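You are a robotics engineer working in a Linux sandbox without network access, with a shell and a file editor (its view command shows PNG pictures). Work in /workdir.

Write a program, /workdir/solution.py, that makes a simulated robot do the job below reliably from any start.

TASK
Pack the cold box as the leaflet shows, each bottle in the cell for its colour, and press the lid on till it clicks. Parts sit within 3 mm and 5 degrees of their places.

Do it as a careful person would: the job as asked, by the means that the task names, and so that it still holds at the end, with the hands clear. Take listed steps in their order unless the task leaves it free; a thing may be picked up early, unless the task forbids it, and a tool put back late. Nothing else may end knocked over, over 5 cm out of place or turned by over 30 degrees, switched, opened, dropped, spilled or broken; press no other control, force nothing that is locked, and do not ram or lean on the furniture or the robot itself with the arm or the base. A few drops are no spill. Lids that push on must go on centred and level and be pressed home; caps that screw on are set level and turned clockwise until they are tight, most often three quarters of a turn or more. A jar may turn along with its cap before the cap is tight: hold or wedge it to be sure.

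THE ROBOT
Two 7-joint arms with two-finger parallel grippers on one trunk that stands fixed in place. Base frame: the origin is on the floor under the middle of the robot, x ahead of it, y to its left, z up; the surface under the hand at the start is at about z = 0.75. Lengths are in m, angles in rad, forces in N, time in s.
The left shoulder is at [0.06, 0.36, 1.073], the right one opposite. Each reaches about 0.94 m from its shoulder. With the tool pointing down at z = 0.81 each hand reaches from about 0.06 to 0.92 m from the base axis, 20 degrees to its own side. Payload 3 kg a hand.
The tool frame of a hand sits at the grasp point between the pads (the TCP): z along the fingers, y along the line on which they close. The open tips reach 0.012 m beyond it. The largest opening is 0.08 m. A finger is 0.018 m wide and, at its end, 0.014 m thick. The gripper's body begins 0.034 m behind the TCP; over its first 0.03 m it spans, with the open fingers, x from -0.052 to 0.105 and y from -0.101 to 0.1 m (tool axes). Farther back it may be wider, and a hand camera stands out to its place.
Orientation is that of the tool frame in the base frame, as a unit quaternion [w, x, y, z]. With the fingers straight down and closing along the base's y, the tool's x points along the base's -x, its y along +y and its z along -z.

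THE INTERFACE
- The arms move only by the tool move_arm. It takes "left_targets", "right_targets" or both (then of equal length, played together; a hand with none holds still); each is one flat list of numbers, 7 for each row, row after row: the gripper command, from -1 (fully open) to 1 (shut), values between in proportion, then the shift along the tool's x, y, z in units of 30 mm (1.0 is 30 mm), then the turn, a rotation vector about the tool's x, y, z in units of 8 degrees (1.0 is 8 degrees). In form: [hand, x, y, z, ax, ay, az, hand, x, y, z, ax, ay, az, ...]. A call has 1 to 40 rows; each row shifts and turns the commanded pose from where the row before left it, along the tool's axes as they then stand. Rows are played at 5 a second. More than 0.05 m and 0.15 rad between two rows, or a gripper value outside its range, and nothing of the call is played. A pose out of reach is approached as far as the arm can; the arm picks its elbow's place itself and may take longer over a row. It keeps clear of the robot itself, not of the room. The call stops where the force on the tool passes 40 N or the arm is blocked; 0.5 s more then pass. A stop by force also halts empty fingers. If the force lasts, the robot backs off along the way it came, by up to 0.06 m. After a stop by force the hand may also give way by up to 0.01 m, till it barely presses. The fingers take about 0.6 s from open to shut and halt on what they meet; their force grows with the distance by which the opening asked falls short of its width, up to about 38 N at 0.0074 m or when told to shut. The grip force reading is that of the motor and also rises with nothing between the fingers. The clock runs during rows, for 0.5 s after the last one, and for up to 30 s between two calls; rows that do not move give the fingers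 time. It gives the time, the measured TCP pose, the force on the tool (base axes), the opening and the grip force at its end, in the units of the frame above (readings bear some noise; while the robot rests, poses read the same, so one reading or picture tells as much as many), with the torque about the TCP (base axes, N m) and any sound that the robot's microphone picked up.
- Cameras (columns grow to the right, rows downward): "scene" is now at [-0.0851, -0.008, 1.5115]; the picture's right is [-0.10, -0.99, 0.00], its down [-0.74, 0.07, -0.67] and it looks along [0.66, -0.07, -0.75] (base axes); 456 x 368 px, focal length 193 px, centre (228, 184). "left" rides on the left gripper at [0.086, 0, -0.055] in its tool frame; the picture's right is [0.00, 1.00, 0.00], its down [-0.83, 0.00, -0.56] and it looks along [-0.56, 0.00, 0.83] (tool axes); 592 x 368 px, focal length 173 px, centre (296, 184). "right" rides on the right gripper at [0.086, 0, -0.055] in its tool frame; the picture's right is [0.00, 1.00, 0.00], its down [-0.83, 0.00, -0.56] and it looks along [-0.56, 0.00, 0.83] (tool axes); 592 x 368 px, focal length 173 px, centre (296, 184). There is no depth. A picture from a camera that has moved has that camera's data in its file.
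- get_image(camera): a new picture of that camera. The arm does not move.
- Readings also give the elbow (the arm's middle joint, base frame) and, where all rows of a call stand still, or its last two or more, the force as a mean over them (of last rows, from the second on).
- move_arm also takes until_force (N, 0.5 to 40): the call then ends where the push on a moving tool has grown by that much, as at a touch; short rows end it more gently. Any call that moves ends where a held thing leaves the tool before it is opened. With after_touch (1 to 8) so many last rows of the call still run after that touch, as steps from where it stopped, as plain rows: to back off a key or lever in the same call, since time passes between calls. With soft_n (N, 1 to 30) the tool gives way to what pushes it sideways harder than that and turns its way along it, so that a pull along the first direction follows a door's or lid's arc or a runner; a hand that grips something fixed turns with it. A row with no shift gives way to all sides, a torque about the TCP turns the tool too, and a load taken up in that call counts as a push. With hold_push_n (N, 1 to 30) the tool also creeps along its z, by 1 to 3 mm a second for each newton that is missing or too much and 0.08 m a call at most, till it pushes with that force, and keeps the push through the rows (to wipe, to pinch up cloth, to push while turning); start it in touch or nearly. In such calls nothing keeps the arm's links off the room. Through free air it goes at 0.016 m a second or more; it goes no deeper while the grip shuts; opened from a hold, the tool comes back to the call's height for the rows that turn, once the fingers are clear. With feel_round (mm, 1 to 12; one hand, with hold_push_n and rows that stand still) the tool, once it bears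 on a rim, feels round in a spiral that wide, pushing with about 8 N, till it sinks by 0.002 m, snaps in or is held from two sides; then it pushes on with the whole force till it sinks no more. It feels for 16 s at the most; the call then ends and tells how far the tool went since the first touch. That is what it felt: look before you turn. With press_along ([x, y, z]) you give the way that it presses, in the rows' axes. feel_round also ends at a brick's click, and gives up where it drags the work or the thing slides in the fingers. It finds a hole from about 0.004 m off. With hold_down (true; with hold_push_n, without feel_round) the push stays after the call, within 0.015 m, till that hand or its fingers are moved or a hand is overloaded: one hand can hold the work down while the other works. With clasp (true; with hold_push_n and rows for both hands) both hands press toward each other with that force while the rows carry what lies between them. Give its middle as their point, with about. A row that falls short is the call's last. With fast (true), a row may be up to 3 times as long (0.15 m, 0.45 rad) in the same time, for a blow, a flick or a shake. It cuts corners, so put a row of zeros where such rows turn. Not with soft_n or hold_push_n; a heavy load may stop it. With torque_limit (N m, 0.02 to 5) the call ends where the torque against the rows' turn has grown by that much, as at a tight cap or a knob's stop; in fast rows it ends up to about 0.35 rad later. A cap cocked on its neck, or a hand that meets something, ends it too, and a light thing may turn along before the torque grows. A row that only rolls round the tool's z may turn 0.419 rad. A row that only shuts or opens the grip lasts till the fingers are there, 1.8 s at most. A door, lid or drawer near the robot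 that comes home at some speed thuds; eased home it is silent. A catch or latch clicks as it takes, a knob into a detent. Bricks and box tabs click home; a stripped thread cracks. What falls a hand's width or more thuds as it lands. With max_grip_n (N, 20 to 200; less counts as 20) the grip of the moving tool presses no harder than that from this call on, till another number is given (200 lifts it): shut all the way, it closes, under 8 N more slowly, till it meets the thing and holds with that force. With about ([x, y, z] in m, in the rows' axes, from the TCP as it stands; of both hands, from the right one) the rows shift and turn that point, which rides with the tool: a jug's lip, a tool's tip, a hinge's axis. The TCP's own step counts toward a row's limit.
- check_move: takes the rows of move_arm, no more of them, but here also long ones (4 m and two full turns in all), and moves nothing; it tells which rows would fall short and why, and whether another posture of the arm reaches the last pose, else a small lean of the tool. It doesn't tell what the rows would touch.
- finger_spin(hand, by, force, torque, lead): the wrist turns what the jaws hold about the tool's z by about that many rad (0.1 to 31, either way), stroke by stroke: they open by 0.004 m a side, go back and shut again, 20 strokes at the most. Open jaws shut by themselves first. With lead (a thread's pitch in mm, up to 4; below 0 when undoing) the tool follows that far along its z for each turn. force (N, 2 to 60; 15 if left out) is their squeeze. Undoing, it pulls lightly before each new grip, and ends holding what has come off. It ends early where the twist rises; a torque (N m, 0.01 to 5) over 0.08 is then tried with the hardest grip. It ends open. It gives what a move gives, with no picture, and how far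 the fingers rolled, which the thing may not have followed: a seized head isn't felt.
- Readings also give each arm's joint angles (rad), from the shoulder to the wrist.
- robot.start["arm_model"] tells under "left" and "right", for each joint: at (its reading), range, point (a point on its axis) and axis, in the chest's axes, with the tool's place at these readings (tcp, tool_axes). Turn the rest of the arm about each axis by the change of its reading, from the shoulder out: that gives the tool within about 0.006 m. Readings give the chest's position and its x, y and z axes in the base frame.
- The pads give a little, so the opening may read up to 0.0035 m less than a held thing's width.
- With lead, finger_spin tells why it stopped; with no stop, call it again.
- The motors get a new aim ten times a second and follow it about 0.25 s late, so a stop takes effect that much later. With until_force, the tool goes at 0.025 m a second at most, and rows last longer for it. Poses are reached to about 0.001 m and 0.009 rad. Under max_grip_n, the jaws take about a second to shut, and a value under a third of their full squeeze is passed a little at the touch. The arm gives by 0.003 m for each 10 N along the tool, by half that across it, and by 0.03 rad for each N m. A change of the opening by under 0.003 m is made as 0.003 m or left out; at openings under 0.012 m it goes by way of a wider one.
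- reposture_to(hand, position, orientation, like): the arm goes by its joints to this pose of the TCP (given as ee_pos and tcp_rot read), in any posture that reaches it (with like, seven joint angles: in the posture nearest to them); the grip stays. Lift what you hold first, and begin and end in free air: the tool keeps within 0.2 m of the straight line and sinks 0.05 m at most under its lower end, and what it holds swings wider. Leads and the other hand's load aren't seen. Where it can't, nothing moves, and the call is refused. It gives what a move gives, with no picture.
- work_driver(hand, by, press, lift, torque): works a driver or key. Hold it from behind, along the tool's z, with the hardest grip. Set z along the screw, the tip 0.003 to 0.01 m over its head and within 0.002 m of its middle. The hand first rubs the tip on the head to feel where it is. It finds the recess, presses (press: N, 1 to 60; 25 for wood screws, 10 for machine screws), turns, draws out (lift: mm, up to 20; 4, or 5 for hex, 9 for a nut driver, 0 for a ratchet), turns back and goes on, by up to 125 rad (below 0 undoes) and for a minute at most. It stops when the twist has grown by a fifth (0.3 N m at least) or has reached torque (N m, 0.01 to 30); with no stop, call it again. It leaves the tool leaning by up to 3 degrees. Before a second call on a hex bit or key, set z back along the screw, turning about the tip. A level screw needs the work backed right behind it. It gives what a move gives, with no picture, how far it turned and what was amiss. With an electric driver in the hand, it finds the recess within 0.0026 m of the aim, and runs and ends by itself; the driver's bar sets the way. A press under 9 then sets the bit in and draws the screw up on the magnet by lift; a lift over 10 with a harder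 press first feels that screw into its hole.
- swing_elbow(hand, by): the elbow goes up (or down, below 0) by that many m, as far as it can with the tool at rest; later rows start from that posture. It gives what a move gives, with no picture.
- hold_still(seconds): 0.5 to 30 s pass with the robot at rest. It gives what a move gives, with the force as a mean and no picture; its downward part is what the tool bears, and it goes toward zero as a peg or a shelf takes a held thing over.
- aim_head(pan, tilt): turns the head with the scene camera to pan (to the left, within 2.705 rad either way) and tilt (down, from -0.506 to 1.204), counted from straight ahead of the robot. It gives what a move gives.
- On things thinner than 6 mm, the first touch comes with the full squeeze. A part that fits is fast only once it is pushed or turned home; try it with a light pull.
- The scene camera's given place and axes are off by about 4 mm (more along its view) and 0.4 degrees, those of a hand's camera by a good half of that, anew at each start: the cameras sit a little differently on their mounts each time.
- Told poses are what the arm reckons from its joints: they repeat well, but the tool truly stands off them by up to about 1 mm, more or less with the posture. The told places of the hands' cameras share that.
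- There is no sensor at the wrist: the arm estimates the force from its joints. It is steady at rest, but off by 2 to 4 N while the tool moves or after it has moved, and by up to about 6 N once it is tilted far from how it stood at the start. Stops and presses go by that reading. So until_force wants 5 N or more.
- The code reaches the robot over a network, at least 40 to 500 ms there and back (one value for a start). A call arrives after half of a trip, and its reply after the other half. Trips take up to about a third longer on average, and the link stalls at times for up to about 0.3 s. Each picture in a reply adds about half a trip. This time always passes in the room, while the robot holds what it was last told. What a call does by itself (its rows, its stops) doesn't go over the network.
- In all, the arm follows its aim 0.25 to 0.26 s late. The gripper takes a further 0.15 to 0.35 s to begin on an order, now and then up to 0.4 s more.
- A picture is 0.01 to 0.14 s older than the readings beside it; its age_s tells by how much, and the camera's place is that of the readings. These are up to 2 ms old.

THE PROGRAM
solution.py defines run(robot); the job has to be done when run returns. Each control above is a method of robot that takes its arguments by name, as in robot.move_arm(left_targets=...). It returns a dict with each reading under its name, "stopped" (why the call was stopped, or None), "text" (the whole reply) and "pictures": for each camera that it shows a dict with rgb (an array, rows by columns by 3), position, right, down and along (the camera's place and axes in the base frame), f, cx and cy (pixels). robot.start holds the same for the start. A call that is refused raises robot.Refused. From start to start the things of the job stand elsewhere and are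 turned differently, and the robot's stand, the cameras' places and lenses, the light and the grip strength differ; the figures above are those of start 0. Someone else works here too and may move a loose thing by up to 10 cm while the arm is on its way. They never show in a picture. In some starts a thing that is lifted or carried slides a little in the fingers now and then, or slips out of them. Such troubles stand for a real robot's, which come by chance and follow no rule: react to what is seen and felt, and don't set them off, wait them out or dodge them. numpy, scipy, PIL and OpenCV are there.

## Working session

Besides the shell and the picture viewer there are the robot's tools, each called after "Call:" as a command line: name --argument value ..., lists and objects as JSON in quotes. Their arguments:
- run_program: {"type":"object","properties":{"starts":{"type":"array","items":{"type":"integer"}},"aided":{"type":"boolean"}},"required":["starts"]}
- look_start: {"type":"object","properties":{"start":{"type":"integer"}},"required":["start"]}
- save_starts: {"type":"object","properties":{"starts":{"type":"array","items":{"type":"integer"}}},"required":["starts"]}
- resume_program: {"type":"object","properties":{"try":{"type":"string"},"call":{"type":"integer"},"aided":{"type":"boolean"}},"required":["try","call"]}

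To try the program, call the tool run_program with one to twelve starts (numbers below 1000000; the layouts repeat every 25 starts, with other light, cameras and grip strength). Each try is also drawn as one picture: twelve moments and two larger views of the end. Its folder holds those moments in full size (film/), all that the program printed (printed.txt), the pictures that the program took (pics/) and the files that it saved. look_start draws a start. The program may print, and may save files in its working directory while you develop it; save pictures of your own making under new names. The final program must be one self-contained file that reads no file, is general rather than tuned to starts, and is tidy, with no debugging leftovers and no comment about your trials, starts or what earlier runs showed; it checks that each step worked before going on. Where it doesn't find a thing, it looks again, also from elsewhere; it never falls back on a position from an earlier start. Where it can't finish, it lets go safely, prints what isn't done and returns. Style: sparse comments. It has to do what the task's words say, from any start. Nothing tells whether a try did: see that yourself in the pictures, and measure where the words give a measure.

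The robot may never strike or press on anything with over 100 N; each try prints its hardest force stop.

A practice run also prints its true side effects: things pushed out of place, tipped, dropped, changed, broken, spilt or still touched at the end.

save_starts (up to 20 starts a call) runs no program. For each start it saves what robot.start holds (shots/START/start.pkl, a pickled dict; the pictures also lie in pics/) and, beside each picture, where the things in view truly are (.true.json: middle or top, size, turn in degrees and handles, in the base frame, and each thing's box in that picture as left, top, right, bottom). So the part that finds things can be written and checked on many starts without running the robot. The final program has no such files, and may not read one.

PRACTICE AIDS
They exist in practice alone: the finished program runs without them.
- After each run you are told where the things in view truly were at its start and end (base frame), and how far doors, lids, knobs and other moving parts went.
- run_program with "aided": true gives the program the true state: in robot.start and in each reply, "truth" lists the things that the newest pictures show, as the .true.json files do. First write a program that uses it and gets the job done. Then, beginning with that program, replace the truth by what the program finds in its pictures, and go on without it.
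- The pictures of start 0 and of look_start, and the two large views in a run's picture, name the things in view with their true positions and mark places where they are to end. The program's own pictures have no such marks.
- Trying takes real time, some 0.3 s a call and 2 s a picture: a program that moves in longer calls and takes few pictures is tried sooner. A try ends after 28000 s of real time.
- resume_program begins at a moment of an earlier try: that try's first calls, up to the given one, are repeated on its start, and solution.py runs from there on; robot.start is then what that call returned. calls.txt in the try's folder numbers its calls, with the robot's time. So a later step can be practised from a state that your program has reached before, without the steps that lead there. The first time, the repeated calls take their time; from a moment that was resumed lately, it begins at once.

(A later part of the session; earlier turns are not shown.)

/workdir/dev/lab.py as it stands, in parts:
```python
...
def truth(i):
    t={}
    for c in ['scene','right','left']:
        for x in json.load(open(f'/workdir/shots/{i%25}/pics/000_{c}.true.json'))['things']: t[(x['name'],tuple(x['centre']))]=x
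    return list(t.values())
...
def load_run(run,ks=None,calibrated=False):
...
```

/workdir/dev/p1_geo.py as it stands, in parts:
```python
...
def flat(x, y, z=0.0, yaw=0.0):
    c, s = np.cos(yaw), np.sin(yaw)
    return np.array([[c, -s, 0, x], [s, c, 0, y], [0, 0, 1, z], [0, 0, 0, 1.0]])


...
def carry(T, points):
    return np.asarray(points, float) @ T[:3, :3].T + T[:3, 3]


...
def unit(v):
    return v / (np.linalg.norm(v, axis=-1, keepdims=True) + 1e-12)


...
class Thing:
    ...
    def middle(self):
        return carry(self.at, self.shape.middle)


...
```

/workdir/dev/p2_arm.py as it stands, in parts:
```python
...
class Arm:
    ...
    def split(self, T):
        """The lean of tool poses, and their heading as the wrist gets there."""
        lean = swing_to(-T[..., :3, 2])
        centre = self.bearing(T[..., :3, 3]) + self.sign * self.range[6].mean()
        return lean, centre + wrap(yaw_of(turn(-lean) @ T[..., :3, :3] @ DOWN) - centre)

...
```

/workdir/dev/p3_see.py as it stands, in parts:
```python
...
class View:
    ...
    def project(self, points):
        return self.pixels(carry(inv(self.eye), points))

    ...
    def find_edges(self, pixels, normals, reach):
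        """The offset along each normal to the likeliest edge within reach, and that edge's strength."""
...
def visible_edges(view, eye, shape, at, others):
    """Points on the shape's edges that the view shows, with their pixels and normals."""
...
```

```bash
cd /workdir/dev; cat p4_move.py p5_find.py
```

```text
# ---------------------------------------------------------------- getting about

SIGHT = np.arccos(EYE[2, 2])


def clearance(poses, points, things):
    return gap(np.vstack([carry(T, points) for T in poses]), things)


def arm_clearance(arm, poses, things):
    """How far the forearm and wrist stay from the things; -1 where a pose is out of reach."""
    q, cost = arm.solve(poses)
    if not np.isfinite(cost).all():
        return -1
    middles, radii = arm.links(q)
    return gap(middles, things, radii)


def find_route(arm, start, goal, points, things):
    """Stops that lead the hand, given as points with its load, clear of the things to the goal."""
    margin = min(0.02, clearance([start, goal], points, things) - 0.001)
    arm_margin = min(0.02, arm_clearance(arm, [goal], things) - 0.001)
    begun = arm_clearance(arm, [start], things)
    if begun > -1:
        arm_margin = min(arm_margin, begun - 0.001)

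    def drawn_in(T, by):
        out = (T[:3, 3] - arm.shoulder) * (1, 1, 0)
        return shifted(T, -unit(out) * np.clip(np.linalg.norm(out) - 0.4, 0, by))

    top = max(start[2, 3], goal[2, 3])
    routes = [[goal]]
    for back, lift in itertools.product((0, 0.08, 0.2), (0, 0.03, 0.07, 0.12, 0.2)):
        a, b = (raised(T, top + lift - T[2, 3]) for T in (start, goal))
        routes.append([a, drawn_in(a, back), drawn_in(b, back), b, goal])
    for route in routes:
        stops = [b for a, b in zip([start] + route, route) if not np.allclose(a, b, atol=1e-3)] or [goal]
        poses = [T for a, b in zip([start] + stops, stops) for T in arm.between(a, b, 0.025)]
        if clearance(poses, points, things) >= margin and arm_clearance(arm, poses[:1:-2] or [goal],
                                                                        things) >= arm_margin:
            return stops
    return None


def viewpoints(arm, target, distance, heading, slant):
    """Tool poses whose camera sees the target about so, the best first. Slant is counted from above."""
    poses, costs = [], []
    for aside, steeper, farther, under in itertools.product(
            (0, 0.3, -0.3, 0.6, -0.6, 1.0, -1.0, 1.5, -1.5), (0, 0.2, -0.2, -0.45), (1, 1.2, 1.5), (0, 0.2, 0.4)):
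        angle = slant - steeper
        sight = turn([0, 0, heading + aside]) @ (np.sin(angle), 0, -np.cos(angle))
        pitch = angle - SIGHT + under
        axes = tool_axes(heading + aside, pitch)
        poses.append(pose(target - distance * farther * sight - axes @ EYE[:3, 3], axes))
        costs.append((aside / 0.6) ** 2 + (steeper / 0.3) ** 2 + ((farther - 1) / 0.25) ** 2 + (pitch / 0.5) ** 2
                     + (under / 0.6) ** 2)
    costs = np.array(costs) + arm.solve(poses)[1]
    return [poses[k] for k in np.argsort(costs) if np.isfinite(costs[k])]


# ---------------------------------------------------------------- choosing grips

class Grips:
    """How a kind of part may be taken: its width there, and the TCP's offsets and heights with their costs."""

    def __init__(self, width, offsets, heights, leans, spins=2, drops=(0,), gape=0.007):
        self.width, self.drops, self.gape = width, drops, gape
        self.spins = [flat(0, 0, 0, 2 * np.pi * k / spins) for k in range(spins)]
        self.styles = [(pose((side * x, 0, z), tool_axes(0, np.radians(way * lean))),
                        x_cost + z_cost + (lean / 35) ** 2)
                       for x, x_cost in offsets for side in ((1, -1) if x else (1,)) for z, z_cost in heights
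                       for lean in leans for way in ((1, -1) if lean else (1,))]


GRIPS = {
    'long divider': Grips(0.003, [(0, 0), (0.045, 1.5)], [(0.052, 0), (0.055, 0.3), (0.058, 1.0)],
                          (0, 8, 16, 24), drops=(0.028,)),
    'short divider': Grips(0.003, [(0, 0), (0.018, 0.8), (0.027, 1.2)], [(0.052, 0), (0.055, 0.3), (0.058, 1.0)],
                           (0, 10, 20, 30), drops=(0.019,)),
    'ice pack': Grips(0.020, [(0, 0), (0.018, 0.4), (0.03, 1.0)], [(0.0795, 0), (0.082, 0.2)],
                      (0, 10, 20, 30, 40), drops=(0, 0.003, 0.006)),
    'logger': Grips(0.0146, [(0, 0), (0.003, 0.1)], [(0.082, 0), (0.085, 0.2)], (0, 12, 24, 36), 24,
                    drops=(0, 0.004, 0.008)),
    'bottle': Grips(0.0294, [(0, 0)], [(0.0865, 0)], (0, 12, 24, 36, 45, 54, 63), 24, drops=(0, 0.004), gape=0.009),
    'lid': Grips(0.0252, [(0, 0), (0.015, 0.3), (0.028, 1.0)], [(0.0655, 0), (0.068, 0.2)], (0, 10, 20, 30, 40, 48),
                 gape=0.011),
}
LET_GO = 0.0035


class Plan:
    """One carry: the arm, the tool's pose on the part, the part's spin at the pick, and where it is to go."""

    def __init__(self, thing, arm, style, spin, target, drop, cost):
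        self.thing, self.arm, self.style, self.spin = thing, arm, style, spin
        self.target, self.drop, self.cost = target, drop, cost

    def grasp(self):
        return self.thing.at @ self.spin @ self.style

    def face(self, grasp):
        """Keeps the hand's heading as in this grasp, after a round thing was measured anew."""
        if isinstance(self.thing.shape, Round):
            self.spin = flat(0, 0, 0, yaw_of(inv(self.thing.at) @ grasp @ inv(self.style)))


def plan_carry(thing, targets, arms, things, limit=np.inf):
    """The easiest way to take the thing to one of the targets, given as (pose, cost); or None."""
    grips = GRIPS[thing.kind]
    others = [t for t in things if t is not thing]
    wide, narrow = hand_points(grips.width + 2 * grips.gape), hand_points(grips.width + 2 * LET_GO)
    styles = np.array([s for s, _ in grips.styles])
    spins = np.array(grips.spins)
    places = np.array([T @ spin for T, _ in targets for spin in spins])
    place_costs = np.repeat([c for _, c in targets], len(spins))

    def reach(arm, poses):
        costs = np.full(poses.shape[:2], np.inf)
        upright = poses[..., 2, 2] < -0.4
        if upright.any():
            costs[upright] = arm.solve(poses[upright])[1]
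        return costs

    def easiest(arm, poses, costs, points, among, least, drops):
        best = (np.inf, None, 0)
        for k in np.argsort(costs):
            if costs[k] >= best[0]:
                break
            for drop in drops:
                T = raised(poses[k], drop)
                room = clearance([T], points, among)
                if room > least:
                    room = min(room, clearance([raised(T, h) for h in (0.012, 0.03, 0.06)], points, among))
                cost = costs[k] + 70 * (drop - drops[0]) + 100 * max(0, 0.006 - room)
                if room > least and cost < best[0] and arm_clearance(arm, [T, raised(T, 0.09)], among) > 0.012:
                    best = (cost, k, drop)
        return best

    picks, puts = (thing.at @ spins)[None] @ styles[:, None], places[None] @ styles[:, None]
    options = []
    for arm in arms:
        pick_costs = reach(arm, picks)
        usable = np.isfinite(pick_costs).any(1)
        put_costs = np.full(puts.shape[:2], np.inf)
        put_costs[usable] = reach(arm, puts[usable]) + place_costs
        options += [(cost + pick_costs[i].min() + put_costs[i].min(), i, arm, pick_costs[i], put_costs[i])
                    for i, (_, cost) in enumerate(grips.styles)]
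    plan = None
    for bound, i, arm, pick_costs, put_costs in sorted(options, key=lambda o: o[0]):
        if bound >= limit:
            break
        pick_cost, j, _ = easiest(arm, picks[i], pick_costs, wide, things, 0.002, (0,))
        if j is not None:
            put_cost, k, drop = easiest(arm, puts[i], put_costs, narrow, others, 0.0012, grips.drops)
            cost = grips.styles[i][1] + pick_cost + put_cost
            if cost < limit:
                plan, limit = Plan(thing, arm, styles[i], spins[j], places[k], drop, cost), cost
    return plan


# ---------------------------------------------------------------- finding things

def in_sight(view, points, things):
    """The pixels of points, and which of them are in the picture with none of the things in the way."""
    pixels = view.project(points)
    seen = View.sample(view.usable, pixels) > 0.99
    for thing in things:
        if thing.kind != 'backdrop' and seen.any():
            seen[seen] = ~hidden(view.eye[:3, 3], points[seen], thing.solids(), -0.001)
    return pixels, seen


def calibrate(box, views, things):
    """Learns a hand camera's mount from its views of the box, and returns the fit of the box."""
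    camera = views[0].camera
    camera.mount, camera.known = np.eye(4), False
    spread = (0.008, 0.008, 0.003, 0.002, 0.002, 0.015)
    guess = max((Fit(box.shape, box.at, spread, [v], things) for v in views), key=lambda f: f.match).at
    apart = []
    for view in views:
        fit = best_fit(box.shape, [guess, box.at], spread, [view], things)
        apart.append(fit.at @ inv(view.eye @ twist(fit.x[12:18]) @ inv(view.eye) @ fit.at) @ fit.at)
    guess = flat(*guess[:2, 3], TABLE + BOARD_THICK, yaw_of(guess))
    for height in (0.02, 0.0006):
        fit = Fit(box.shape, guess, (0.01, 0.01, height, 0.001, 0.001, 0.03), views, things, apart=apart)
        dev('calib', height, fit.match, fit.x[2] * 1e3, fit.x[6:12] * 1e3)  #DEV
        camera.mount, apart = fit.mount, [fit.at] * len(views)
        if abs(fit.moved[2]) > 0.006:
            break
    camera.known = True
    learn_white(camera, box, views)
    return fit


def learn_white(camera, box, views):
    """Takes the camera's colour cast from the white box."""
    rim = np.vstack([np.linspace(a, b, 20) for a, b in outline(0.122, 0.0545, RIM)])
    shades = []
    for view in views:
        pixels, seen = in_sight(view, carry(box.at, rim), [])
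        shades += [s for s in View.sample(view.rgb, pixels)[seen] if s.min() > 25 and s.max() < 245]
    if len(shades) > 10:
        white = np.median(shades / np.mean(shades, axis=1, keepdims=True), axis=0)
        camera.gains = np.clip(1 / white, 0.75, 1.3).astype(np.float32)


def edge_picture(view, slack):
    """For each of eight directions, where the picture has an edge that runs so, give or take some pixels."""
    smooth = cv2.GaussianBlur(view.rgb, (0, 0), 0.7)
    gx, gy = (cv2.Sobel(smooth, -1, *order, scale=1 / 8) for order in ((1, 0), (0, 1)))
    xx, yy, xy = (gx * gx).sum(2), (gy * gy).sum(2), (gx * gy).sum(2)
    strength = ramp(np.hypot(xx - yy, 2 * xy) ** 0.25, 1.0, 2.4) * view.usable
    runs = np.arctan2(2 * xy, xx - yy) / 2 + np.pi / 2
    layers = [strength * ramp(np.abs(wrap(2 * (runs - k * np.pi / 8))) / 2, 0.4, 0.25) for k in range(8)]
    layers = np.stack([cv2.GaussianBlur(cv2.dilate(layer.astype(np.float32), np.ones((slack, slack))), (0, 0), 1.2)
                       for layer in layers], 2)
    return layers - 0.7 * layers.mean(2, keepdims=True)


def search_edges(lines, face, colour, plane, z, yaws, views, count, allowed):
    """The places on the plane where the views best show these lines, and this colour at the face's points."""
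    lines = np.array(lines, float)
    pieces = np.maximum(1, np.linalg.norm(lines[:, 1] - lines[:, 0], axis=1) // 0.04).astype(int)
    points = np.vstack([np.linspace(a, b, 2 * n + 1)[1::2] for (a, b), n in zip(lines, pieces)])
    ways = np.repeat(unit(lines[:, 1] - lines[:, 0]), pieces, axis=0)
    cells = plane.points(z)[allowed]
    total, shown, coloured, looked = np.zeros((4, len(yaws), len(cells)))
    for view in views:
        picture, tint, eye = edge_picture(view, 5), view.colours()[colour], inv(view.eye)
        origins = carry(eye, cells).astype(np.float32)[:, None]
        for k, yaw in enumerate(yaws):
            axes = (eye @ plane.frame @ flat(0, 0, 0, yaw))[:3, :3].T
            local = origins + (np.vstack([points, face]) @ axes).astype(np.float32)
            col, row = np.moveaxis(np.clip(view.pixels(local), 0, view.size - 1).astype(int), -1, 0)
            n, along = len(points), (ways @ axes).astype(np.float32)
            run = along[:, :2] * local[:, :n, 2:] - local[:, :n, :2] * along[:, 2:]
            layer = np.round(np.arctan2(run[..., 1], run[..., 0]) * 8 / np.pi).astype(int) % 8
            total[k] += picture[row[:, :n], col[:, :n], layer].mean(1)
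            shown[k] += view.usable[row[:, :n], col[:, :n]].mean(1)
            coloured[k] += tint[row[:, n:], col[:, n:]].mean(1)
            looked[k] += view.usable[row[:, n:], col[:, n:]].mean(1)
    scores = np.full((len(yaws), *allowed.shape), -9.0)
    scores[:, allowed] = total / (shown + 0.5) + 0.6 * coloured / (looked + 0.5)
    return [T for _, T in plane.peaks(scores, yaws, z, count, 0.025)]


def find_leaflet(board, views, things):
    plane, shape = Plane(board.at, -0.6, 0.7, 0.1, 0.45, 0.012), SHAPES['leaflet']
    face = carry(SLANT, np.insert(patch(-0.19, 0.19, -0.14, 0.14, 0.093), 2, 0, axis=1))
    guesses = search_edges(shape.lines, face, 'white', plane, -BOARD_THICK, np.radians(np.arange(-24, 25, 4)), views, 4,
                           np.ones(plane.x.shape, bool))
    return best_fit(shape, guesses, (0.012, 0.012, 0.002, 0.015, 0.003, 0.04), views, things)


# Where the leaflet's two bottle steps draw the left, middle and right bottle: across and up the sheet.
DRAWN_ROWS = ((1, ((-0.065, -0.016), (-0.0515, -0.019), (-0.038, -0.022))),
              (-1, ((0.0345, -0.023), (0.048, -0.026), (0.061, -0.029))))


def read_leaflet(leaflet, view):
    """The bottles as (column, row, colour) in the leaflet's order; None where that isn't clear."""
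    maps, cells = view.colours(pale=0.8), []
    spot, shifts = patch(-0.003, 0.003, -0.005, 0.005, 0.001), patch(-0.005, 0.005, -0.005, 0.005, 0.001)
    for row, drawn in DRAWN_ROWS:
        points = shifts[:, None, None] + np.array(drawn)[:, None] + spot
        pixels = view.project(carry(leaflet.at @ SLANT, np.insert(points, 2, 0, axis=3)))
        shares = np.stack([View.sample(maps[c], pixels).mean(2) for c in FLAVOURS], 2)
        ranked = np.sort(shares, axis=2)
        lead = ranked[..., -1] - ranked[..., -2]
        best = lead.sum(1).argmax()
        dev('read', shifts[best] * 1e3, lead[best] * 10)  #DEV
        if lead[best].min() < 0.3:
            return None
        cells += [(column, row, FLAVOURS[k]) for column, k in zip((-1, 0, 1), shares[best].argmax(1))]
    return cells


def find_lid(board, views, things):
    plane = Plane(board.at, -0.55, 0.55, -0.25, 0.2, 0.008)
    allowed = (np.abs(plane.x) > 0.19) | (np.abs(plane.y) > 0.12)
    for view in views:
        allowed &= View.sample(view.usable, view.project(plane.points(LID_BODY))) > 0
    if not allowed.any():
        return None
    lines = outline(0.1342, 0.0666, LID_BODY) + outline(0.1342, 0.0666, 0) + outline(0.0444, 0.0126, LID_TOP)
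    face = np.insert(patch(-0.11, 0.11, -0.045, 0.045, 0.044), 2, LID_BODY, axis=1)
    guesses = search_edges(lines, face, 'white', plane, 0, np.radians(np.arange(0, 180, 5)), views, 5, allowed)
    return best_fit(SHAPES['lid'], guesses, (0.01, 0.01, 0.004, 0.03, 0.03, 0.08), views, things)


def support(board, point):
    """The height of the board or the table at a point, in the box frame."""
    x, y, _ = np.moveaxis(carry(inv(board.at), point), -1, 0)
    x0, x1, y0, y1 = BOARD_SPAN
    return np.where((x > x0) & (x < x1) & (y > y0) & (y < y1), 0, -BOARD_THICK)


def levelled(T):
    """The same pose of a round thing, spun so that its y axis is level."""
    axis = T[:3, 2]
    return pose(T[:3, 3], turn([0, 0, np.arctan2(axis[1], axis[0])]) @ turn([0, tilt_of(T), 0]))


BOTTLE_CORE = np.array([(0, 0, z) for z in (0.008, 0.025, 0.045, 0.062, 0.075, 0.086)]
                       + [(r * np.cos(a), r * np.sin(a), z) for r, z in ((0.015, 0.01), (0.015, 0.055), (0.009, 0.085))
                          for a in np.arange(4) * np.pi / 2])


def colour_volumes(plane, heights, views, things):
    """For each bottle colour, how well all views agree that a cell is filled with it."""
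    points = np.stack([plane.points(z) for z in heights]).reshape(-1, 3)
    maps = [view.colours() for view in views]
    pixels = [view.project(points) for view in views]
    votes = {c: np.array([View.sample(m[c], p) for m, p in zip(maps, pixels)]) for c in (*FLAVOURS, 'white')}
    coloured = sum(votes[c] for c in FLAVOURS)
    likely = coloured.sum(0) > 0.9
    seen = np.zeros(coloured.shape, bool)
    seen[:, likely] = [in_sight(view, points[likely], things)[1] for view in views]
    volumes = {}
    for colour in FLAVOURS:
        weight = seen * np.clip(1 - 0.7 * (coloured - votes[colour]) - 0.4 * votes['white'], 0, 1)
        volumes[colour] = ((weight * votes[colour]).sum(0) / (weight.sum(0) + 0.4)).reshape(len(heights), *plane.x.shape)
    return volumes


def find_bottles(board, views, things, wanted):
    """Bottles of the wanted colours that stand, lean or lie among the other things, the clearest first."""
    plane = Plane(board.at, -0.6, 0.7, -0.27, 0.25, 0.006)
    heights = np.arange(-0.006, 0.1, plane.cell)
    volumes = colour_volumes(plane, heights, views, things)
    stances = [np.eye(3)] + [turn([0, 0, yaw]) @ turn([0, tilt, 0]) for tilt in np.radians((30, 45, 60, 75, 90))
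                             for yaw in np.arange(24) * np.pi / 12]
    shape, corner = SHAPES['bottle'], np.array([plane.x[0, 0], plane.y[0, 0], heights[0]])
    cells = np.stack(np.meshgrid(heights, plane.y[:, 0], plane.x[0], indexing='ij')[::-1], -1)
    wanted, found = list(wanted), []

    def candidates(colour):
        volume = volumes[colour]
        rows, cols = np.nonzero(volume[2:10].max(0) > 0.45)
        spots = np.c_[plane.x[rows, cols], plane.y[rows, cols], np.zeros(len(rows))]
        options = []
        for axes in stances if len(spots) else []:
            feet = spots - axes @ shape.middle
            feet[:, 2] = support(board, carry(board.at, feet * 0.5 + spots * 0.5)) + 0.0211 * np.hypot(*axes[:2, 2])
            index = np.round((feet[:, None] + BOTTLE_CORE @ axes.T - corner) / plane.cell).astype(int)[..., ::-1]
            scores = volume[tuple(np.moveaxis(np.clip(index, 0, np.array(volume.shape) - 1), -1, 0))].mean(1)
            options.append((scores.max() + 0.04 * (axes[2, 2] == 1), board.at @ pose(feet[scores.argmax()], axes)))
        return sorted(options, key=lambda o: -o[0])

    while wanted:
        colour, options = max(((c, candidates(c)) for c in set(wanted)), key=lambda o: o[1][0][0] if o[1] else 0)
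        if not options or options[0][0] < 0.45:
            break
        middle = carry(options[0][1], shape.middle)
        guesses = [T for score, T in options if score > 0.8 * options[0][0]
                   and np.linalg.norm(carry(T, shape.middle) - middle) < 0.04][:5]
        fit = max((fit_bottle(T, board, views, things + found, 0.005) for T in guesses), key=lambda f: f.merit)
        bottle = Thing('bottle', fit.at, colour)
        dev('bottle', colour, options[0][0], fit.match, carry(inv(board.at), bottle.middle()) * 1e3, np.degrees(tilt_of(fit.at)))  #DEV
        local = carry(inv(inv(board.at) @ fit.at), cells) - shape.middle
        for volume in volumes.values():
            volume[(np.hypot(local[..., 0], local[..., 1]) < 0.026) & (np.abs(local[..., 2]) < 0.052)] = 0
        if fit.match > 0.3:
            found.append(bottle)
            wanted.remove(colour)
    return found


def fit_bottle(guess, board, views, things, spread):
    """Fits a loose bottle; one that comes out about upright is taken to stand on the board or the table."""
    shape = SHAPES['bottle']
    if tilt_of(guess) > 0.15:
        fit = Fit(shape, guess, (spread, spread, spread, 25 * spread, 25 * spread, 0), views, things)
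        if tilt_of(fit.at) > 0.25:
            fit.at = levelled(fit.at)
            return fit
        guess = fit.at
    x, y, _ = carry(inv(board.at), carry(guess, shape.middle))
    standing = board.at @ flat(x, y, support(board, guess[:3, 3]))
    return Fit(shape, standing, (spread, spread, 0.001, 0.01, 0.01, 0), views, things)
```

```bash
cd /workdir/dev; cat p6_bench.py p7_hand.py devhead.py e5.py lab.py t1.py t5.py
```

```text
# ---------------------------------------------------------------- the workplace

# Places on the board to look at: x, y, distance, heading and slant.
BOTTLE_SIGHTS = [(0.2, -0.06, 0.3, 1.1, 0.3), (0.3, 0, 0.38, 1.57, 0.6), (0.42, -0.05, 0.3, 2.4, 0.35),
                 (0.3, 0.07, 0.28, 1.57, 0.1)]
FURTHER_SIGHTS = [[(0.5, 0, 0.3, 1.57, 0.2), (0.35, -0.15, 0.28, 2.6, 0.1), (0.1, -0.1, 0.3, 2.6, 0.3)],
                  [(-0.1, -0.1, 0.32, 1.57, 0.3), (-0.3, -0.05, 0.32, 2.6, 0.4), (-0.25, 0, 0.35, 1.57, 0.6)]]
LID_SIGHTS = [[(-0.31, -0.06, 0.3, 1.7, 0.45), (-0.31, -0.06, 0.28, 2.8, 0.45)],
              [(-0.25, -0.06, 0.4, 2.2, 0.7), (-0.25, -0.06, 0.4, 1.4, 0.4)],
              [(0.3, -0.05, 0.4, 1.57, 0.4), (0.2, -0.05, 0.4, 2.4, 0.4)]]


class Bench:
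    """What the robot knows of the things in front of it, and how it moves and looks among them."""

    def __init__(self, robot):
        self.robot = robot
        self.arms = [Arm(robot, side) for side in ('left', 'right')]
        self.head = Camera('scene')
        self.things = []
        self.box = self.board = self.backdrop = self.leaflet = None

    def others(self, *left_out):
        return [t for t in self.things if t not in left_out]

    def place_of(self, x, y, z=0.0, yaw=0.0):
        return self.board.at @ flat(x, y, z, yaw)

    def nearest_arm(self, point):
        return min(self.arms, key=lambda arm: abs(np.linalg.norm((point - arm.shoulder)[:2]) - 0.5))

    def route(self, arm, goal):
        points = hand_points(arm.width)
        if arm.load:
            points = np.vstack([points, carry(arm.hold, arm.load.shape.hull)])
        return find_route(arm, arm.aim, goal, points, self.others(arm.load))

    def follow(self, arm, stops):
        """Travels along a route, with the other arm out of the way."""
        for other in self.arms:
            if other is not arm and not other.parked:
                self.park(other)
        arm.parked = False
        stopped = arm.move(*stops)
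        if stopped or arm.short_of(stops[-1]):
            raise Trouble(f'the {arm.side} hand did not get through ({stopped or "out of reach"})')

    def travel(self, arm, goal):
        stops = self.route(arm, goal)
        if stops is None:
            raise Trouble(f'no free way for the {arm.side} hand')
        self.follow(arm, stops)

    def park(self, arm):
        way = 0.6 * arm.sign
        home = pose(arm.shoulder + (0.38 * np.cos(way), 0.38 * np.sin(way), 0), tool_axes(way))
        arm.move(*(self.route(arm, home) or [raised(arm.aim, max(0, home[2, 3] - arm.aim[2, 3])), home]))
        arm.parked = True

    def snap(self, arm):
        view = View(self.robot.get_image(camera=arm.side)['pictures'][arm.side], arm.camera, arm.opening)
        dev_keep(view)  #DEV
        return view

    def look(self, arm, point, distance, heading, slant):
        """A list with a view of the point, or an empty one where the arm has no way to look there."""
        points, tried = hand_points(arm.width), 0
        for T in viewpoints(arm, point, distance, heading, slant):
            if clearance([T], points, self.things) > 0.035 and arm_clearance(arm, [T], self.things) > 0.035:
                stops, tried = self.route(arm, T), tried + 1
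                if stops:
                    self.follow(arm, stops)
                    return [self.snap(arm)]
                if tried > 6:
                    break
        return []

    def look_round(self, arm, sights):
        """Views of places on the board, each given as x, y, distance, heading and slant."""
        return [view for x, y, distance, heading, slant in sights for view in
                self.look(arm, self.place_of(x, y, 0.04)[:3, 3], distance, yaw_of(self.board.at) + heading, slant)]

    def start_views(self):
        pictures = self.robot.start['pictures']
        return [View(pictures['scene'], self.head)] + [View(pictures[a.side], a.camera, a.opening) for a in self.arms]

    def locate_board(self):
        views = self.start_views()
        for pan in (0.0, 0.5, -0.5, 1.0, None):
            (score, guess), *_ = find_board(views, TABLE)
            fit = Fit(SHAPES['box'], guess, (0.012, 0.012, 0.001, 0, 0, 0.025), views)
            dev('board', score, fit.match)  #DEV
            if score > 1.2:
                self.box, self.board, self.backdrop = (Thing(k, fit.at) for k in ('box', 'board', 'backdrop'))
                self.things = [self.box, self.board, self.backdrop]
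                return
            if pan is not None:
                for arm in self.arms:
                    if not arm.parked:
                        self.park(arm)
                self.robot.aim_head(pan=pan, tilt=0.75)
                views.append(View(self.robot.get_image(camera='scene')['pictures']['scene'], self.head))
        raise Trouble('the box is not in sight')

    def get_ready(self, arm):
        """Calibrates the arm's camera on the box, unless that is done. Returns the views that it took."""
        views = []
        middle = self.box.middle()
        for sights in (((-0.8, 0.24, 0.5), (0, 0.34, 0.5), (0.8, 0.24, 0.5)), ((0.4, 0.3, 0.3), (-0.4, 0.3, 0.7))):
            if arm.camera.known:
                break
            for aside, distance, slant in sights:
                views += self.look(arm, middle, distance, arm.bearing(middle) + aside, slant)
            if len(views) > 1:
                fit = calibrate(self.box, views, self.others(self.box))
                arm.camera.known = fit.match > 0.6
                if arm.camera.known:
                    self.box.at = fit.at
        if not arm.camera.known:
            raise Trouble(f'the {arm.side} camera does not make out the box')
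        return views

    def survey(self):
        """Finds everything, and returns the leaflet's cells for the bottles."""
        self.locate_board()
        unseen = Thing('leaflet', self.place_of(0.35, 0.18))
        self.things.append(unseen)
        arm = self.nearest_arm(self.place_of(0.3, 0)[:3, 3])
        views = self.get_ready(arm)
        self.board.at = self.backdrop.at = self.box.at
        self.things += [Thing(kind, self.place_of(x, y, 0, yaw)) for kind, x, y, yaw in HOLDERS]
        views += self.look_round(arm, BOTTLE_SIGHTS)
        self.things.remove(unseen)
        cells = self.study_leaflet(arm, views)
        self.seek_bottles([colour for *_, colour in cells], views)
        self.seek_lid()
        return cells

    def study_leaflet(self, arm, views):
        for distance, aside in ((0.2, 0), (0.17, 0.3), (0.25, -0.3)):
            fit = find_leaflet(self.board, views, self.others(self.leaflet))
            self.leaflet = self.leaflet or Thing('leaflet', fit.at)
            self.leaflet.at, self.things = fit.at, self.others(self.leaflet) + [self.leaflet]
            steps = carry(fit.at @ SLANT, (0, -0.02, 0))
            for view in self.look(arm, steps, distance, yaw_of(fit.at) + np.pi / 2 + aside, 0.85):
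                views.append(view)
                self.leaflet.at = Fit(self.leaflet.shape, fit.at, (0.004, 0.004, 0.003, 0.02, 0.003, 0.02), views[-4:],
                                      self.others(self.leaflet)).at
                cells = read_leaflet(self.leaflet, view)
                if cells:
                    return cells
        raise Trouble('the leaflet cannot be read')

    def loose(self, name):
        return [t for t in self.things if name in (t.name, t.kind) and not t.packed]

    def seek_bottles(self, wanted, views=()):
        """Adds bottles of the wanted colours to the things, looking from more places while one is missing."""
        wanted, views = list(wanted), list(views)
        for sights in ([] if views else BOTTLE_SIGHTS, *FURTHER_SIGHTS):
            if sights:
                arm = self.nearest_arm(self.place_of(*sights[0][:2])[:3, 3])
                views += self.get_ready(arm) + self.look_round(arm, sights)
            for bottle in find_bottles(self.board, views, self.things, wanted):
                self.things.append(bottle)
                wanted.remove(bottle.colour)
            if not wanted:
                return
        raise Trouble(f'a {wanted[0]} bottle is not in sight')

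    def seek_lid(self):
        for sights in LID_SIGHTS:
            arm = self.nearest_arm(self.place_of(*sights[0][:2])[:3, 3])
            self.get_ready(arm)
            fit = find_lid(self.board, self.look_round(arm, sights), self.things)
            if fit and fit.match > 0.6:
                dev('lid', fit.match, carry(inv(self.board.at), fit.at[:3, 3]) * 1e3, np.degrees(yaw_of(inv(self.board.at) @ fit.at)))  #DEV
                self.things.append(Thing('lid', fit.at))
                return
        raise Trouble('the lid is not in sight')


# ---------------------------------------------------------------- handling

class Fitting:
    """How a part goes in: the heights over its place where it gets tight, and how far to sway it there."""

    def __init__(self, spots, sway):
        self.spots, self.sway = spots, np.array(sway)


FITTINGS = {'long divider': Fitting((0.044,), (0.0013, 0.001)),
            'short divider': Fitting((0.068, 0.055, 0.028), (0.0013, 0.0007)),
            'ice pack': Fitting((0.067, 0.043), (0.0012, 0.0012)), 'logger': Fitting((0.044,), (0.0012, 0.0012)),
            'bottle': Fitting((0.066,), (0.0005, 0.0005)), 'lid': Fitting((0.018, 0.010), (0.002, 0.002))}
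HOVER = 0.055


def descent(T, *legs):
    """Poses straight down from T; each leg is a distance and the length of its rows."""
    depths = [0.0]
    for distance, step in legs:
        if distance > 0:
            depths += list(depths[-1] + np.linspace(0, distance, int(np.ceil(distance / step)) + 1)[1:])
    return [raised(T, -d) for d in depths[1:]]


def threading(start, end, spots, sway):
    """Legs of offsets from a part's place that lead it down from start to end, swaying at the tight spots."""
    def straight(high, low, step):
        return [(0, 0, h) for h in np.linspace(high, low, int(np.ceil((high - low) / step)) + 1)[1:] if high > low]

    legs = []
    for spot in (s for s in spots if start > s > end):
        depths = np.linspace(-0.0008, 0.005, 31)
        sizes = np.interp(depths, (0, 0.0012, 0.004, 0.005), (0, 1, 1, 0))[:, None]
        waves = sizes * sway * np.sin(2 * np.pi * np.arange(len(depths))[:, None] / (13, 7.5))
        legs += [straight(start, spot + 0.001, 0.003), list(np.c_[waves, spot - depths])]
        start = spot - depths[-1]
    slow = min(start, end + 0.008)
    return legs + [straight(start, slow, 0.004) + straight(slow, end, 0.0016)]


class Handler(Bench):
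    """Picks things up, carries them and puts them in."""

    def refit(self, thing, views):
        """Measures a resting thing anew."""
        others = self.others(thing)
        if thing.kind == 'bottle':
            return fit_bottle(thing.at, self.board, views, others, 0.002)
        if thing.kind == 'lid':
            return Fit(thing.shape, thing.at, (0.003, 0.003, 0.001, 0.01, 0.01, 0.02), views, others)
        return Fit(thing.shape, thing.at, (0.002, 0.0015, 0.0007, 0.02, 0.01, 0.012), views, others)

    def side_view(self, arm, thing, slant):
        headings = yaw_of(thing.at) + np.array([0.5, -0.5]) * np.pi
        heading = headings[np.cos(headings - arm.bearing(thing.middle())).argmax()]
        return self.look(arm, thing.middle(), 0.17, heading, slant)

    def pick(self, plan):
        arm, thing, grips = plan.arm, plan.thing, GRIPS[plan.thing.kind]
        self.get_ready(arm)
        arm.width = grips.width + 2 * grips.gape
        views = self.side_view(arm, thing, 0.7) if 'divider' in thing.kind else []
        self.travel(arm, raised(plan.grasp(), HOVER))
        before = plan.grasp()
        fit = self.refit(thing, views + [self.snap(arm)])
        dev('refit', thing.name, fit.match, fit.count, fit.moved * 1e3)  #DEV
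        if fit.match < 0.45:
            raise Trouble(f'the {thing.name} is not where it was')
        thing.at = fit.at
        plan.face(before)
        grasp = plan.grasp()
        arm.move(raised(grasp, 0.022))
        if arm.play(descent(raised(grasp, 0.022), (0.022, 0.005)), until_force=8):
            arm.move(raised(arm.at, HOVER))
            raise Trouble(f'the fingers met something at the {thing.name}')
        thing.at = thing.at @ plan.spin
        arm.jaws(0)
        local = inv(thing.at) @ arm.at
        arm.hold = inv(pose(local[:3, 3] * (1, 0, 1), tool_axes(0, np.arctan2(local[0, 2], -local[2, 2]))))
        plan.hold = arm.hold
        dev('shut', arm.opening * 1e3, arm.reply[arm.side + '_finger_force'], local[:3, 3] * 1e3)  #DEV
        if not (0.01 if thing.kind == 'lid' else grips.width - 0.005) < arm.opening < grips.width + 0.003:
            arm.jaws(grips.width + 2 * grips.gape)
            arm.move(raised(arm.at, HOVER))
            raise Trouble(f'the fingers missed the {thing.name}')
        arm.load = thing
        stopped = arm.play([raised(arm.aim, h) for h in (0.005, 0.015, 0.03, 0.05)])
        if stopped:
            raise Trouble(f'the {thing.name} did not come up ({stopped})')

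    def gauge(self, plan):
        """Measures how the load sits in the fingers, and the box with it, in one picture."""
        arm, thing = plan.arm, plan.thing
        view = self.snap(arm)
        along = 0 if 'divider' in thing.kind else 1
        spread = (0.0005 * along, 0.0007, 0.0005 * along, 0.005, 0.004 * along, 0.005)
        fit = Fit(thing.shape, view.tool @ plan.hold, spread, [view], jitter=0)
        thing.at, arm.hold = fit.at, inv(view.tool) @ fit.at
        box = Fit(self.box.shape, self.box.at, (0.0015, 0.0015, 0.001, 0.003, 0.003, 0.005), [view], self.others(self.box), 0)
        dev('gauge', fit.match, fit.count, fit.moved * 1e3, 'box', box.match, box.count, box.moved * 1e3, arm.opening * 1e3)  #DEV
        if box.match > 0.5 and box.count > 80:
            self.box.at = box.at

    def insert(self, plan, cell):
        """Puts the load into its cell, given in the box frame."""
        arm, thing, fitting = plan.arm, plan.thing, FITTINGS[plan.thing.kind]

        def tool(x, y, height):
            return self.box.at @ cell @ pose((x, y, height)) @ inv(arm.hold)

        def height():
            return (inv(self.box.at @ cell) @ arm.at @ arm.hold)[2, 3]

        top = fitting.spots[0] + 0.006
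        self.travel(arm, tool(0, 0, top + 0.008))
        self.gauge(plan)
        arm.move(tool(0, 0, top))
        self.gauge(plan)
        dev_tru(self, thing, cell)  #DEV
        end = plan.drop or -0.002
        for wider in (1, -1.3, 1.8, -2.4):
            arm.move(tool(0, 0, top))
            for leg in threading(top, end, fitting.spots, wider * fitting.sway):
                if arm.play([tool(*offset) for offset in leg], until_force=6):
                    break
            dev('down', (inv(self.box.at @ cell) @ arm.at @ arm.hold)[:3, 3] * 1e3, arm.force, arm.reply['stopped'] is not None)  #DEV
            if height() < max(plan.drop + 0.003, fitting.spots[-1] - 0.007 if 'divider' in thing.kind else 0):
                break
            self.snap(arm); dev_tru(self, thing, cell)  #DEV
            top = min(top, height() + 0.005)
        else:
            raise Trouble(f'the {thing.name} does not go in')
        if thing.kind == 'lid':  #DEV
            arm.play(descent(arm.aim, (0.014, 0.001)), until_force=35); dev('press', height() * 1e3, arm.force, arm.reply['text'][-300:])  #DEV
        if 'divider' in thing.kind: self.snap(arm); dev_tru(self, thing, cell)  #DEV
        arm.jaws(max(0.012, GRIPS[thing.kind].width + 2 * LET_GO))
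        arm.load, thing.at, thing.packed = None, self.box.at @ cell, True
        arm.play([raised(arm.aim, h) for h in (0.006, 0.015, 0.03, 0.055)])
        views = [self.snap(arm)] + (self.side_view(arm, thing, 0.5) if 'divider' in thing.kind else [])
        fit = Fit(thing.shape, thing.at, (0.001, 0.001, 0.006, 0.02, 0.04, 0.01), views, self.others(thing))
        dev('check', thing.name, fit.match, fit.count, fit.moved * 1e3, fit.doubt * 1e3); dev_tru(self, thing, cell)  #DEV

    def pack(self, name, cells):
        plan = None
        for thing in self.loose(name):
            plan = plan_carry(thing, [(self.box.at @ c, 0) for c in cells], self.arms, self.things,
                              plan.cost if plan else np.inf) or plan
        if plan is None:
            raise Trouble(f'no grip on the {name}')
        dev('PLAN', name, plan.arm.side, plan.style[:3, 3] * 1e3, np.degrees(np.arctan2(plan.style[0, 2], -plan.style[2, 2])), plan.drop, plan.cost)  #DEV
        cell = inv(self.box.at) @ plan.target
        self.pick(plan)
        self.insert(plan, cell)
        return min(cells, key=lambda c: np.linalg.norm(c[:3, 3] - cell[:3, 3]))



# ---- development only
import pickle as _pk, time as _tm
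_kept = []
_robot = []
def _fmt(v):
    if isinstance(v, (float, np.floating)): return '%.3g' % v
    if isinstance(v, np.ndarray): return '[' + ' '.join('%.1f' % x if abs(x) < 1000 else '%.0f' % x for x in v.ravel()) + ']'
    return str(v)
def dev(*a):
    t = max([getattr(r, 'clock', 0) for r in _robot] + [0])
    with open('log.txt', 'a') as f: f.write('%5.1f #%d v%d ' % (t, _robot[0].n if _robot else 0, len(_kept) - 1) + ' '.join(_fmt(v) for v in a) + '\n')
def dev_keep(view):
    r = _robot[0].last_pic
    p = r['pictures'][view.camera.name]
    _pk.dump(dict(picture=p, name=view.camera.name, opening=view.opening, truth=r.get('truth'), mount=view.camera.mount, gains=view.camera.gains,
                  things=[(t.kind, t.at, t.colour, t.packed) for t in _robot[0].bench.things] if _robot[0].bench else []), open('v%03d.pkl' % len(_kept), 'wb'))
    _kept.append(1)
class Rec:
    def __init__(s, r): s.r = r; s.start = r.start; s.Refused = r.Refused; s.clock = 0; s.n = 0; s.bench = None; s.keys = set(); _robot.append(s)
    def __getattr__(s, k):
        f = getattr(s.r, k)
        def g(**kw):
            out = f(**kw); s.n += 1
            s.clock = out.get('clock', s.clock)
            if k == 'get_image': s.last_pic = out
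            if out.get('stopped') and 'as much as was asked' not in out['stopped']: dev('STOP', out['stopped'][:200])
            for key in out:
                if key not in s.start and key not in s.keys and 'stopped in' not in key and 'mean force' not in key: s.keys.add(key); dev('KEY', key, str(out[key])[:200])
                if 'sound' in key or 'heard' in key: dev('SOUND', key, out[key])
            return out
        return g
def restore(b, run, k):
    import glob
    d = glob.glob('/workdir/runs/' + run)[0]
    for j in range(k + 1):
        p = _pk.load(open(d + '/v%03d.pkl' % j, 'rb'))
        for a in b.arms:
            if a.side == p['name']: a.camera.mount, a.camera.gains, a.camera.known = p['mount'], p['gains'], True
    b.things = []
    for kind, at, c, packed in p['things']:
        t = Thing(kind, at, c); t.packed = packed; b.things.append(t)
        if kind in ('box', 'board', 'backdrop', 'leaflet'): setattr(b, kind, t)
    for a in b.arms:
        a.parked = a.side != p['name']
        if not a.parked: a.width = p['opening']
def tru(b, name, frame=None):
    T = _robot[0].last_pic.get('truth') or []
    T = T['things'] if isinstance(T, dict) else T
    for t in T:
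        if name in t['name']: dev('TRUTH', t['name'], carry(inv(b.box.at if frame is None else frame), t['centre']) * 1e3, t['size'], t['yaw'], t['tilt'], t['foot_top_z'])
def dev_off(arm, goal, off):
    d = goal[:3, 3] - arm.shoulder; r = unit(d * (1, 1, 0)); F = np.array([r, np.cross(UP, r), UP]) @ goal[:3, :3]
    with open('off.txt', 'a') as f: f.write('%s %d %d %.3f %.3f ' % (arm.side[0], _robot[0].n, arm.samples, np.hypot(*d[:2]), goal[2, 3]) + ' '.join('%.2f' % (v * 1e3) for v in np.r_[F @ off[:3], F @ off[3:]]) + '\n')
def dev_tru(b, thing, cell):
    T = _robot[0].last_pic.get('truth') or []
    T = T['things'] if isinstance(T, dict) else T
    box = [t for t in T if t['name'] == 'cold box']
    B = flat(*box[0]['centre'][:2], 0.759, np.radians(box[0]['yaw'])) if box else b.box.at
    c = [(carry(inv(B @ cell), t['centre']) - (0, 0, t['size'][2] / 2), t) for t in T if thing.kind.split()[0] in t['name'] and t['name'] != 'cold box']
    if c:
        p, t = min(c, key=lambda o: np.linalg.norm(o[0][:2]))
        dev('   true', p * 1e3, 'tilt', t['tilt'], 'span %.0f' % ((t['foot_top_z'][1] - t['foot_top_z'][0] - t['size'][2]) * 1e3), 'boxerr', untwist(inv(B) @ b.box.at) * 1e3)
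def run(robot):
    import traceback
    robot = Rec(robot); b = Handler(robot); robot.bench = b
    try:
        cells = b.survey()
        b.pack('long divider', [flat(0, 0, FLOOR)])
        for x in (-1, 1): b.pack('short divider', [flat(x * SLOT_X, 0, FLOOR, np.pi / 2)])
        for x in (-1, 1): b.pack('ice pack', [flat(x * POCKET_X, 0, FLOOR, np.pi / 2)])
        b.pack('logger', [flat(*HOLE, FLOOR)])
        b.pack('lid', [flat(0, 0, SHOULDER)])
    except Exception:
        dev(traceback.format_exc()[-400:])
"""dev: load the parts into one namespace"""
import glob,pickle,json,sys,time
for f in sorted(glob.glob('/workdir/dev/p[0-9]_*.py')): exec(compile(open(f).read(),f,'exec'))
from meas import tile
def truth(i):
    t={}
    for c in ['scene','right','left']:
        for x in json.load(open(f'/workdir/shots/{i%25}/pics/000_{c}.true.json'))['things']: t[(x['name'],tuple(x['centre']))]=x
    return list(t.values())
def true_box(i):
    T=truth(i); b=[x for x in T if x['name']=='cold box']
    if b: return flat(*b[0]['centre'][:2],.759,np.radians(b[0]['yaw']))
    b=[x for x in T if x['name']=='long divider'][0]; return flat(*b['centre'][:2],.759,np.radians(b['yaw']))@pose((.03,.124,0))
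def overlay(view,things,others=(),s=3,crop=True):
    im=cv2.resize(np.clip(view.rgb[...,::-1],0,255).astype(np.uint8),None,fx=s,fy=s,interpolation=cv2.INTER_CUBIC); allp=[]
    for t in things:
        _,px,_=visible_edges(view,view.eye,t.shape,t.at,[o for o in others if o is not t and o.kind!='backdrop']); allp.append(px)
        for a in px: cv2.circle(im,(int(a[0]*s),int(a[1]*s)),1,(0,0,255) if t.colour not in('pink','orange') else (255,255,0),-1)
    allp=np.vstack(allp) if allp else []
    if crop and len(allp):
        lo=np.maximum((allp.min(0)-12)*s,0).astype(int); hi=((allp.max(0)+12)*s).astype(int); im=im[lo[1]:hi[1],lo[0]:hi[0]]
    return im[::-1,::-1] if view.opening is not None else im

class FakeRobot:
    def __init__(s,i): s.start=pickle.load(open(f'/workdir/shots/{i}/start.pkl','rb'))
def true_things(i,T=None,B=None):
    B=true_box(i) if B is None else B; out=[Thing('box',B),Thing('board',B),Thing('backdrop',B)]
    for x in (T or truth(i)):
        n=x['name']; c=np.array(x['centre']); y=np.radians(x.get('yaw',0)); t=np.radians(x.get('tilt',0))
        if 'bottle' in n:
            R=np.eye(3)
            if t>.1:
                d=yaw_of(B)+np.pi/2
                R=turn([0,0,d])@turn([0,t,0])
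            out.append(Thing('bottle',pose(c-R[:,2]*.046,R),n.split()[0]))
        elif 'lid' in n: out.append(Thing('lid',flat(c[0],c[1],c[2]-.036,y)))
        elif 'leaflet' in n: out.append(Thing('leaflet',flat(c[0],c[1],.75,yaw_of(B))))
    for n,x,y,yaw in HOLDERS: out.append(Thing(n,B@flat(x,y,0,yaw)))
    return out

np.set_printoptions(suppress=True,linewidth=200)
def dev(*a):
    if VERB: print('   ',*[('%.3g'%v if isinstance(v,(float,np.floating)) else v.round(1) if isinstance(v,np.ndarray) else v) for v in a])
VERB=True
def load_run(run,ks=None,calibrated=False):
    d=glob.glob('/workdir/runs/'+run)[0]; cams={n:Camera(n) for n in('left','right','scene')}; V=[]
    for f in ([d+'/v%03d.pkl'%k for k in ks] if ks is not None else sorted(glob.glob(d+'/v*.pkl'))):
        p=pickle.load(open(f,'rb')); v=View(p['picture'],cams[p['name']],p['opening']); v.truth=p['truth']; V.append(v)
        v.things=[]
        for k,at,c,pk in p['things']: t=Thing(k,at,c); t.packed=pk; v.things.append(t)
        if calibrated: v.camera.mount=p['mount']; v.camera.gains=p['gains']; v.camera.known=True
    return V
from lab import *
def desc(p,B):
    if p is None: return 'NONE'
    lean=np.degrees(np.arctan2(p.style[0,2],-p.style[2,2]))
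    return '%s x%d z%.0f l%.0f d%.0f c%.1f'%(p.arm.side[0],p.style[0,3]*1e3,p.style[2,3]*1e3,lean,p.drop*1e3,p.cost)
for i in map(int,sys.argv[1:]):
    r=FakeRobot(i); arms=[Arm(r,'left'),Arm(r,'right')]; W=true_things(i); B=W[0].at; t0=time.time(); out=[]
    jobs=[('long divider',flat(0,0,FLOOR)),('short divider',flat(-SLOT_X,0,FLOOR,np.pi/2)),('short divider',flat(SLOT_X,0,FLOOR,np.pi/2)),('ice pack',flat(-POCKET_X,0,FLOOR,np.pi/2)),('ice pack',flat(POCKET_X,0,FLOOR,np.pi/2)),('logger',flat(*HOLE,FLOOR))]
    jobs+=[(c+' bottle',flat(x*CELL_X,y*CELL_Y,FLOOR)) for y,row in((1,('pink','yellow','green')),(-1,('yellow','green','pink'))) for x,c in zip((-1,0,1),row)]+[('lid',flat(0,0,SHOULDER))]
    for n,T in jobs:
        c=[t for t in W if t.name==n and not t.packed]
        ps=[p for p in (plan_carry(t,[(B@T,0)],arms,W) for t in c) if p]
        p=min(ps,key=lambda p:p.cost) if ps else None
        t=p.thing if p else c[0]
        out.append(n[:5]+('*%d'%np.degrees(tilt_of(t.at)) if tilt_of(t.at)>.1 else '')+':'+desc(p,B)); t.at=B@T; t.packed=True
    print(i,'%.0fs'%(time.time()-t0),' | '.join(out))
from lab import *
ims=[]
run='009_start12'
for k in (40,):
    v=load_run(run,[k],True)[0]; T=v.truth['things'] if isinstance(v.truth,dict) else v.truth
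    bs=[Thing('bottle',flat(*t['centre'][:2],t['foot_top_z'][0]),t['name'].split()[0]) for t in T if 'bottle' in t['name']]
    ims.append(overlay(v,bs,bs,s=4,crop=False)[250:1150,700:1900])
v=load_run(run,[46],True)[0]; T=v.truth['things'] if isinstance(v.truth,dict) else v.truth
bs=[Thing('bottle',flat(*t['centre'][:2],t['foot_top_z'][0]),t['name'].split()[0]) for t in T if 'bottle' in t['name'] and t['foot_top_z'][0]>.8]
ims.append(overlay(v,bs,bs,s=4,crop=False)[250:1150,950:1420])
cv2.imwrite('/workdir/v/a.png',np.hstack(ims))
```

```bash
cd /workdir/dev; cat > t5.py <<'EOF'
from lab import *
import collections
VERB=False
res=collections.defaultdict(list)
sh=SHAPES['bottle']
for run in sorted(glob.glob('/workdir/runs/013*')+glob.glob('/workdir/runs/009*')):
    for f in sorted(glob.glob(run+'/v*.pkl'))[3:]:
        v=load_run(run.split('/')[-1],[int(f[-7:-4])],True)[0]
        if not v.truth or np.allclose(v.camera.mount,np.eye(4)): continue
        T=v.truth['things'] if isinstance(v.truth,dict) else v.truth
        bs=[Thing('bottle',flat(*t['centre'][:2],t['foot_top_z'][0]),t['name'].split()[0]) for t in T if 'bottle' in t['name'] and t['tilt']<1]
        size=[t['size'] for t in T if 'bottle' in t['name']]
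        for b in bs:
            d=np.linalg.norm(b.middle()-v.eye[:3,3])
            if d>.22: continue
            oth=[o for o in bs if o is not b]+[t for t in v.things if t.kind not in('bottle','backdrop')]
            P,px,n=visible_edges(v,v.eye,sh,b.at,oth)
            if len(P)<10: continue
            off,st=v.find_edges(px,n,2.5)
            W=carry(b.at,P); rad=unit(P*(1,1,0))
            dr=((v.project(W+1e-3*rad)-px)*n).sum(1); dz=((v.project(W+1e-3*UP)-px)*n).sum(1)
            e=unit((v.eye[:3,3]-b.at[:3,3])*(1,1,0)); c=rad@e
            for p,o,s,a,z,cc in zip(P,off,st,dr,dz,c):
                if s<6: continue
                zz=p[2]
                k='foot' if zz<1e-4 else 'sh_ring' if abs(zz-.06)<1e-5 else 'neck_ring' if abs(zz-.073)<1e-5 else 'top' if abs(zz-.0917)<1e-5 else 'body' if zz<.06 else 'cone' if zz<.073 else 'cap'
                if k in('body','cone','cap'): res[k+(' %d'%(zz*1e3//10*10) if k=='body' else ' %d'%(zz*1e3//4*4) if k=='cone' else '')].append((o/a,s))
                else: res[k+(' near' if cc>.6 else ' far' if cc<-.6 else ' side')].append((o/(a if abs(cc)<=.6 else z),s))
print(size[0])
for k in sorted(res):
    a=np.array(res[k]); print(k,len(a),np.percentile(a[:,0],[25,50,75]).round(2),'strength',np.median(a[:,1]).round(0))
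EOF
python t5.py
```

```text
[0.043, 0.043, 0.092]
body 0 365 [-0.32  0.18  0.98] strength 34.0
body 10 551 [-0.33  0.19  0.88] strength 35.0
body 20 604 [-0.32  0.1   0.77] strength 33.0
body 30 558 [-0.33  0.05  0.46] strength 30.0
body 40 578 [-0.25  0.05  0.46] strength 28.0
body 50 626 [-0.19  0.2   0.62] strength 27.0
cap 992 [-0.52 -0.1   0.45] strength 24.0
cone 60 157 [-0.45  0.2   0.81] strength 24.0
cone 64 127 [-0.46 -0.01  0.59] strength 27.0
cone 68 98 [-0.33  0.15  0.7 ] strength 30.0
foot near 155 [-0.64  0.28  1.54] strength 18.0
foot side 9 [-0.19 -0.07  0.01] strength 12.0
neck_ring near 551 [-0.61  0.35  1.35] strength 13.0
neck_ring side 502 [-0.49  0.03  0.67] strength 16.0
sh_ring far 40 [-0.09  0.76  2.31] strength 20.0
sh_ring near 727 [-1.43  0.15  1.09] strength 14.0
sh_ring side 956 [-0.31  0.3   0.82] strength 24.0
top far 500 [-0.22  0.51  1.23] strength 38.0
top near 689 [-0.49  0.18  0.82] strength 19.0
top side 816 [-0.43  0.09  0.67] strength 34.0
```

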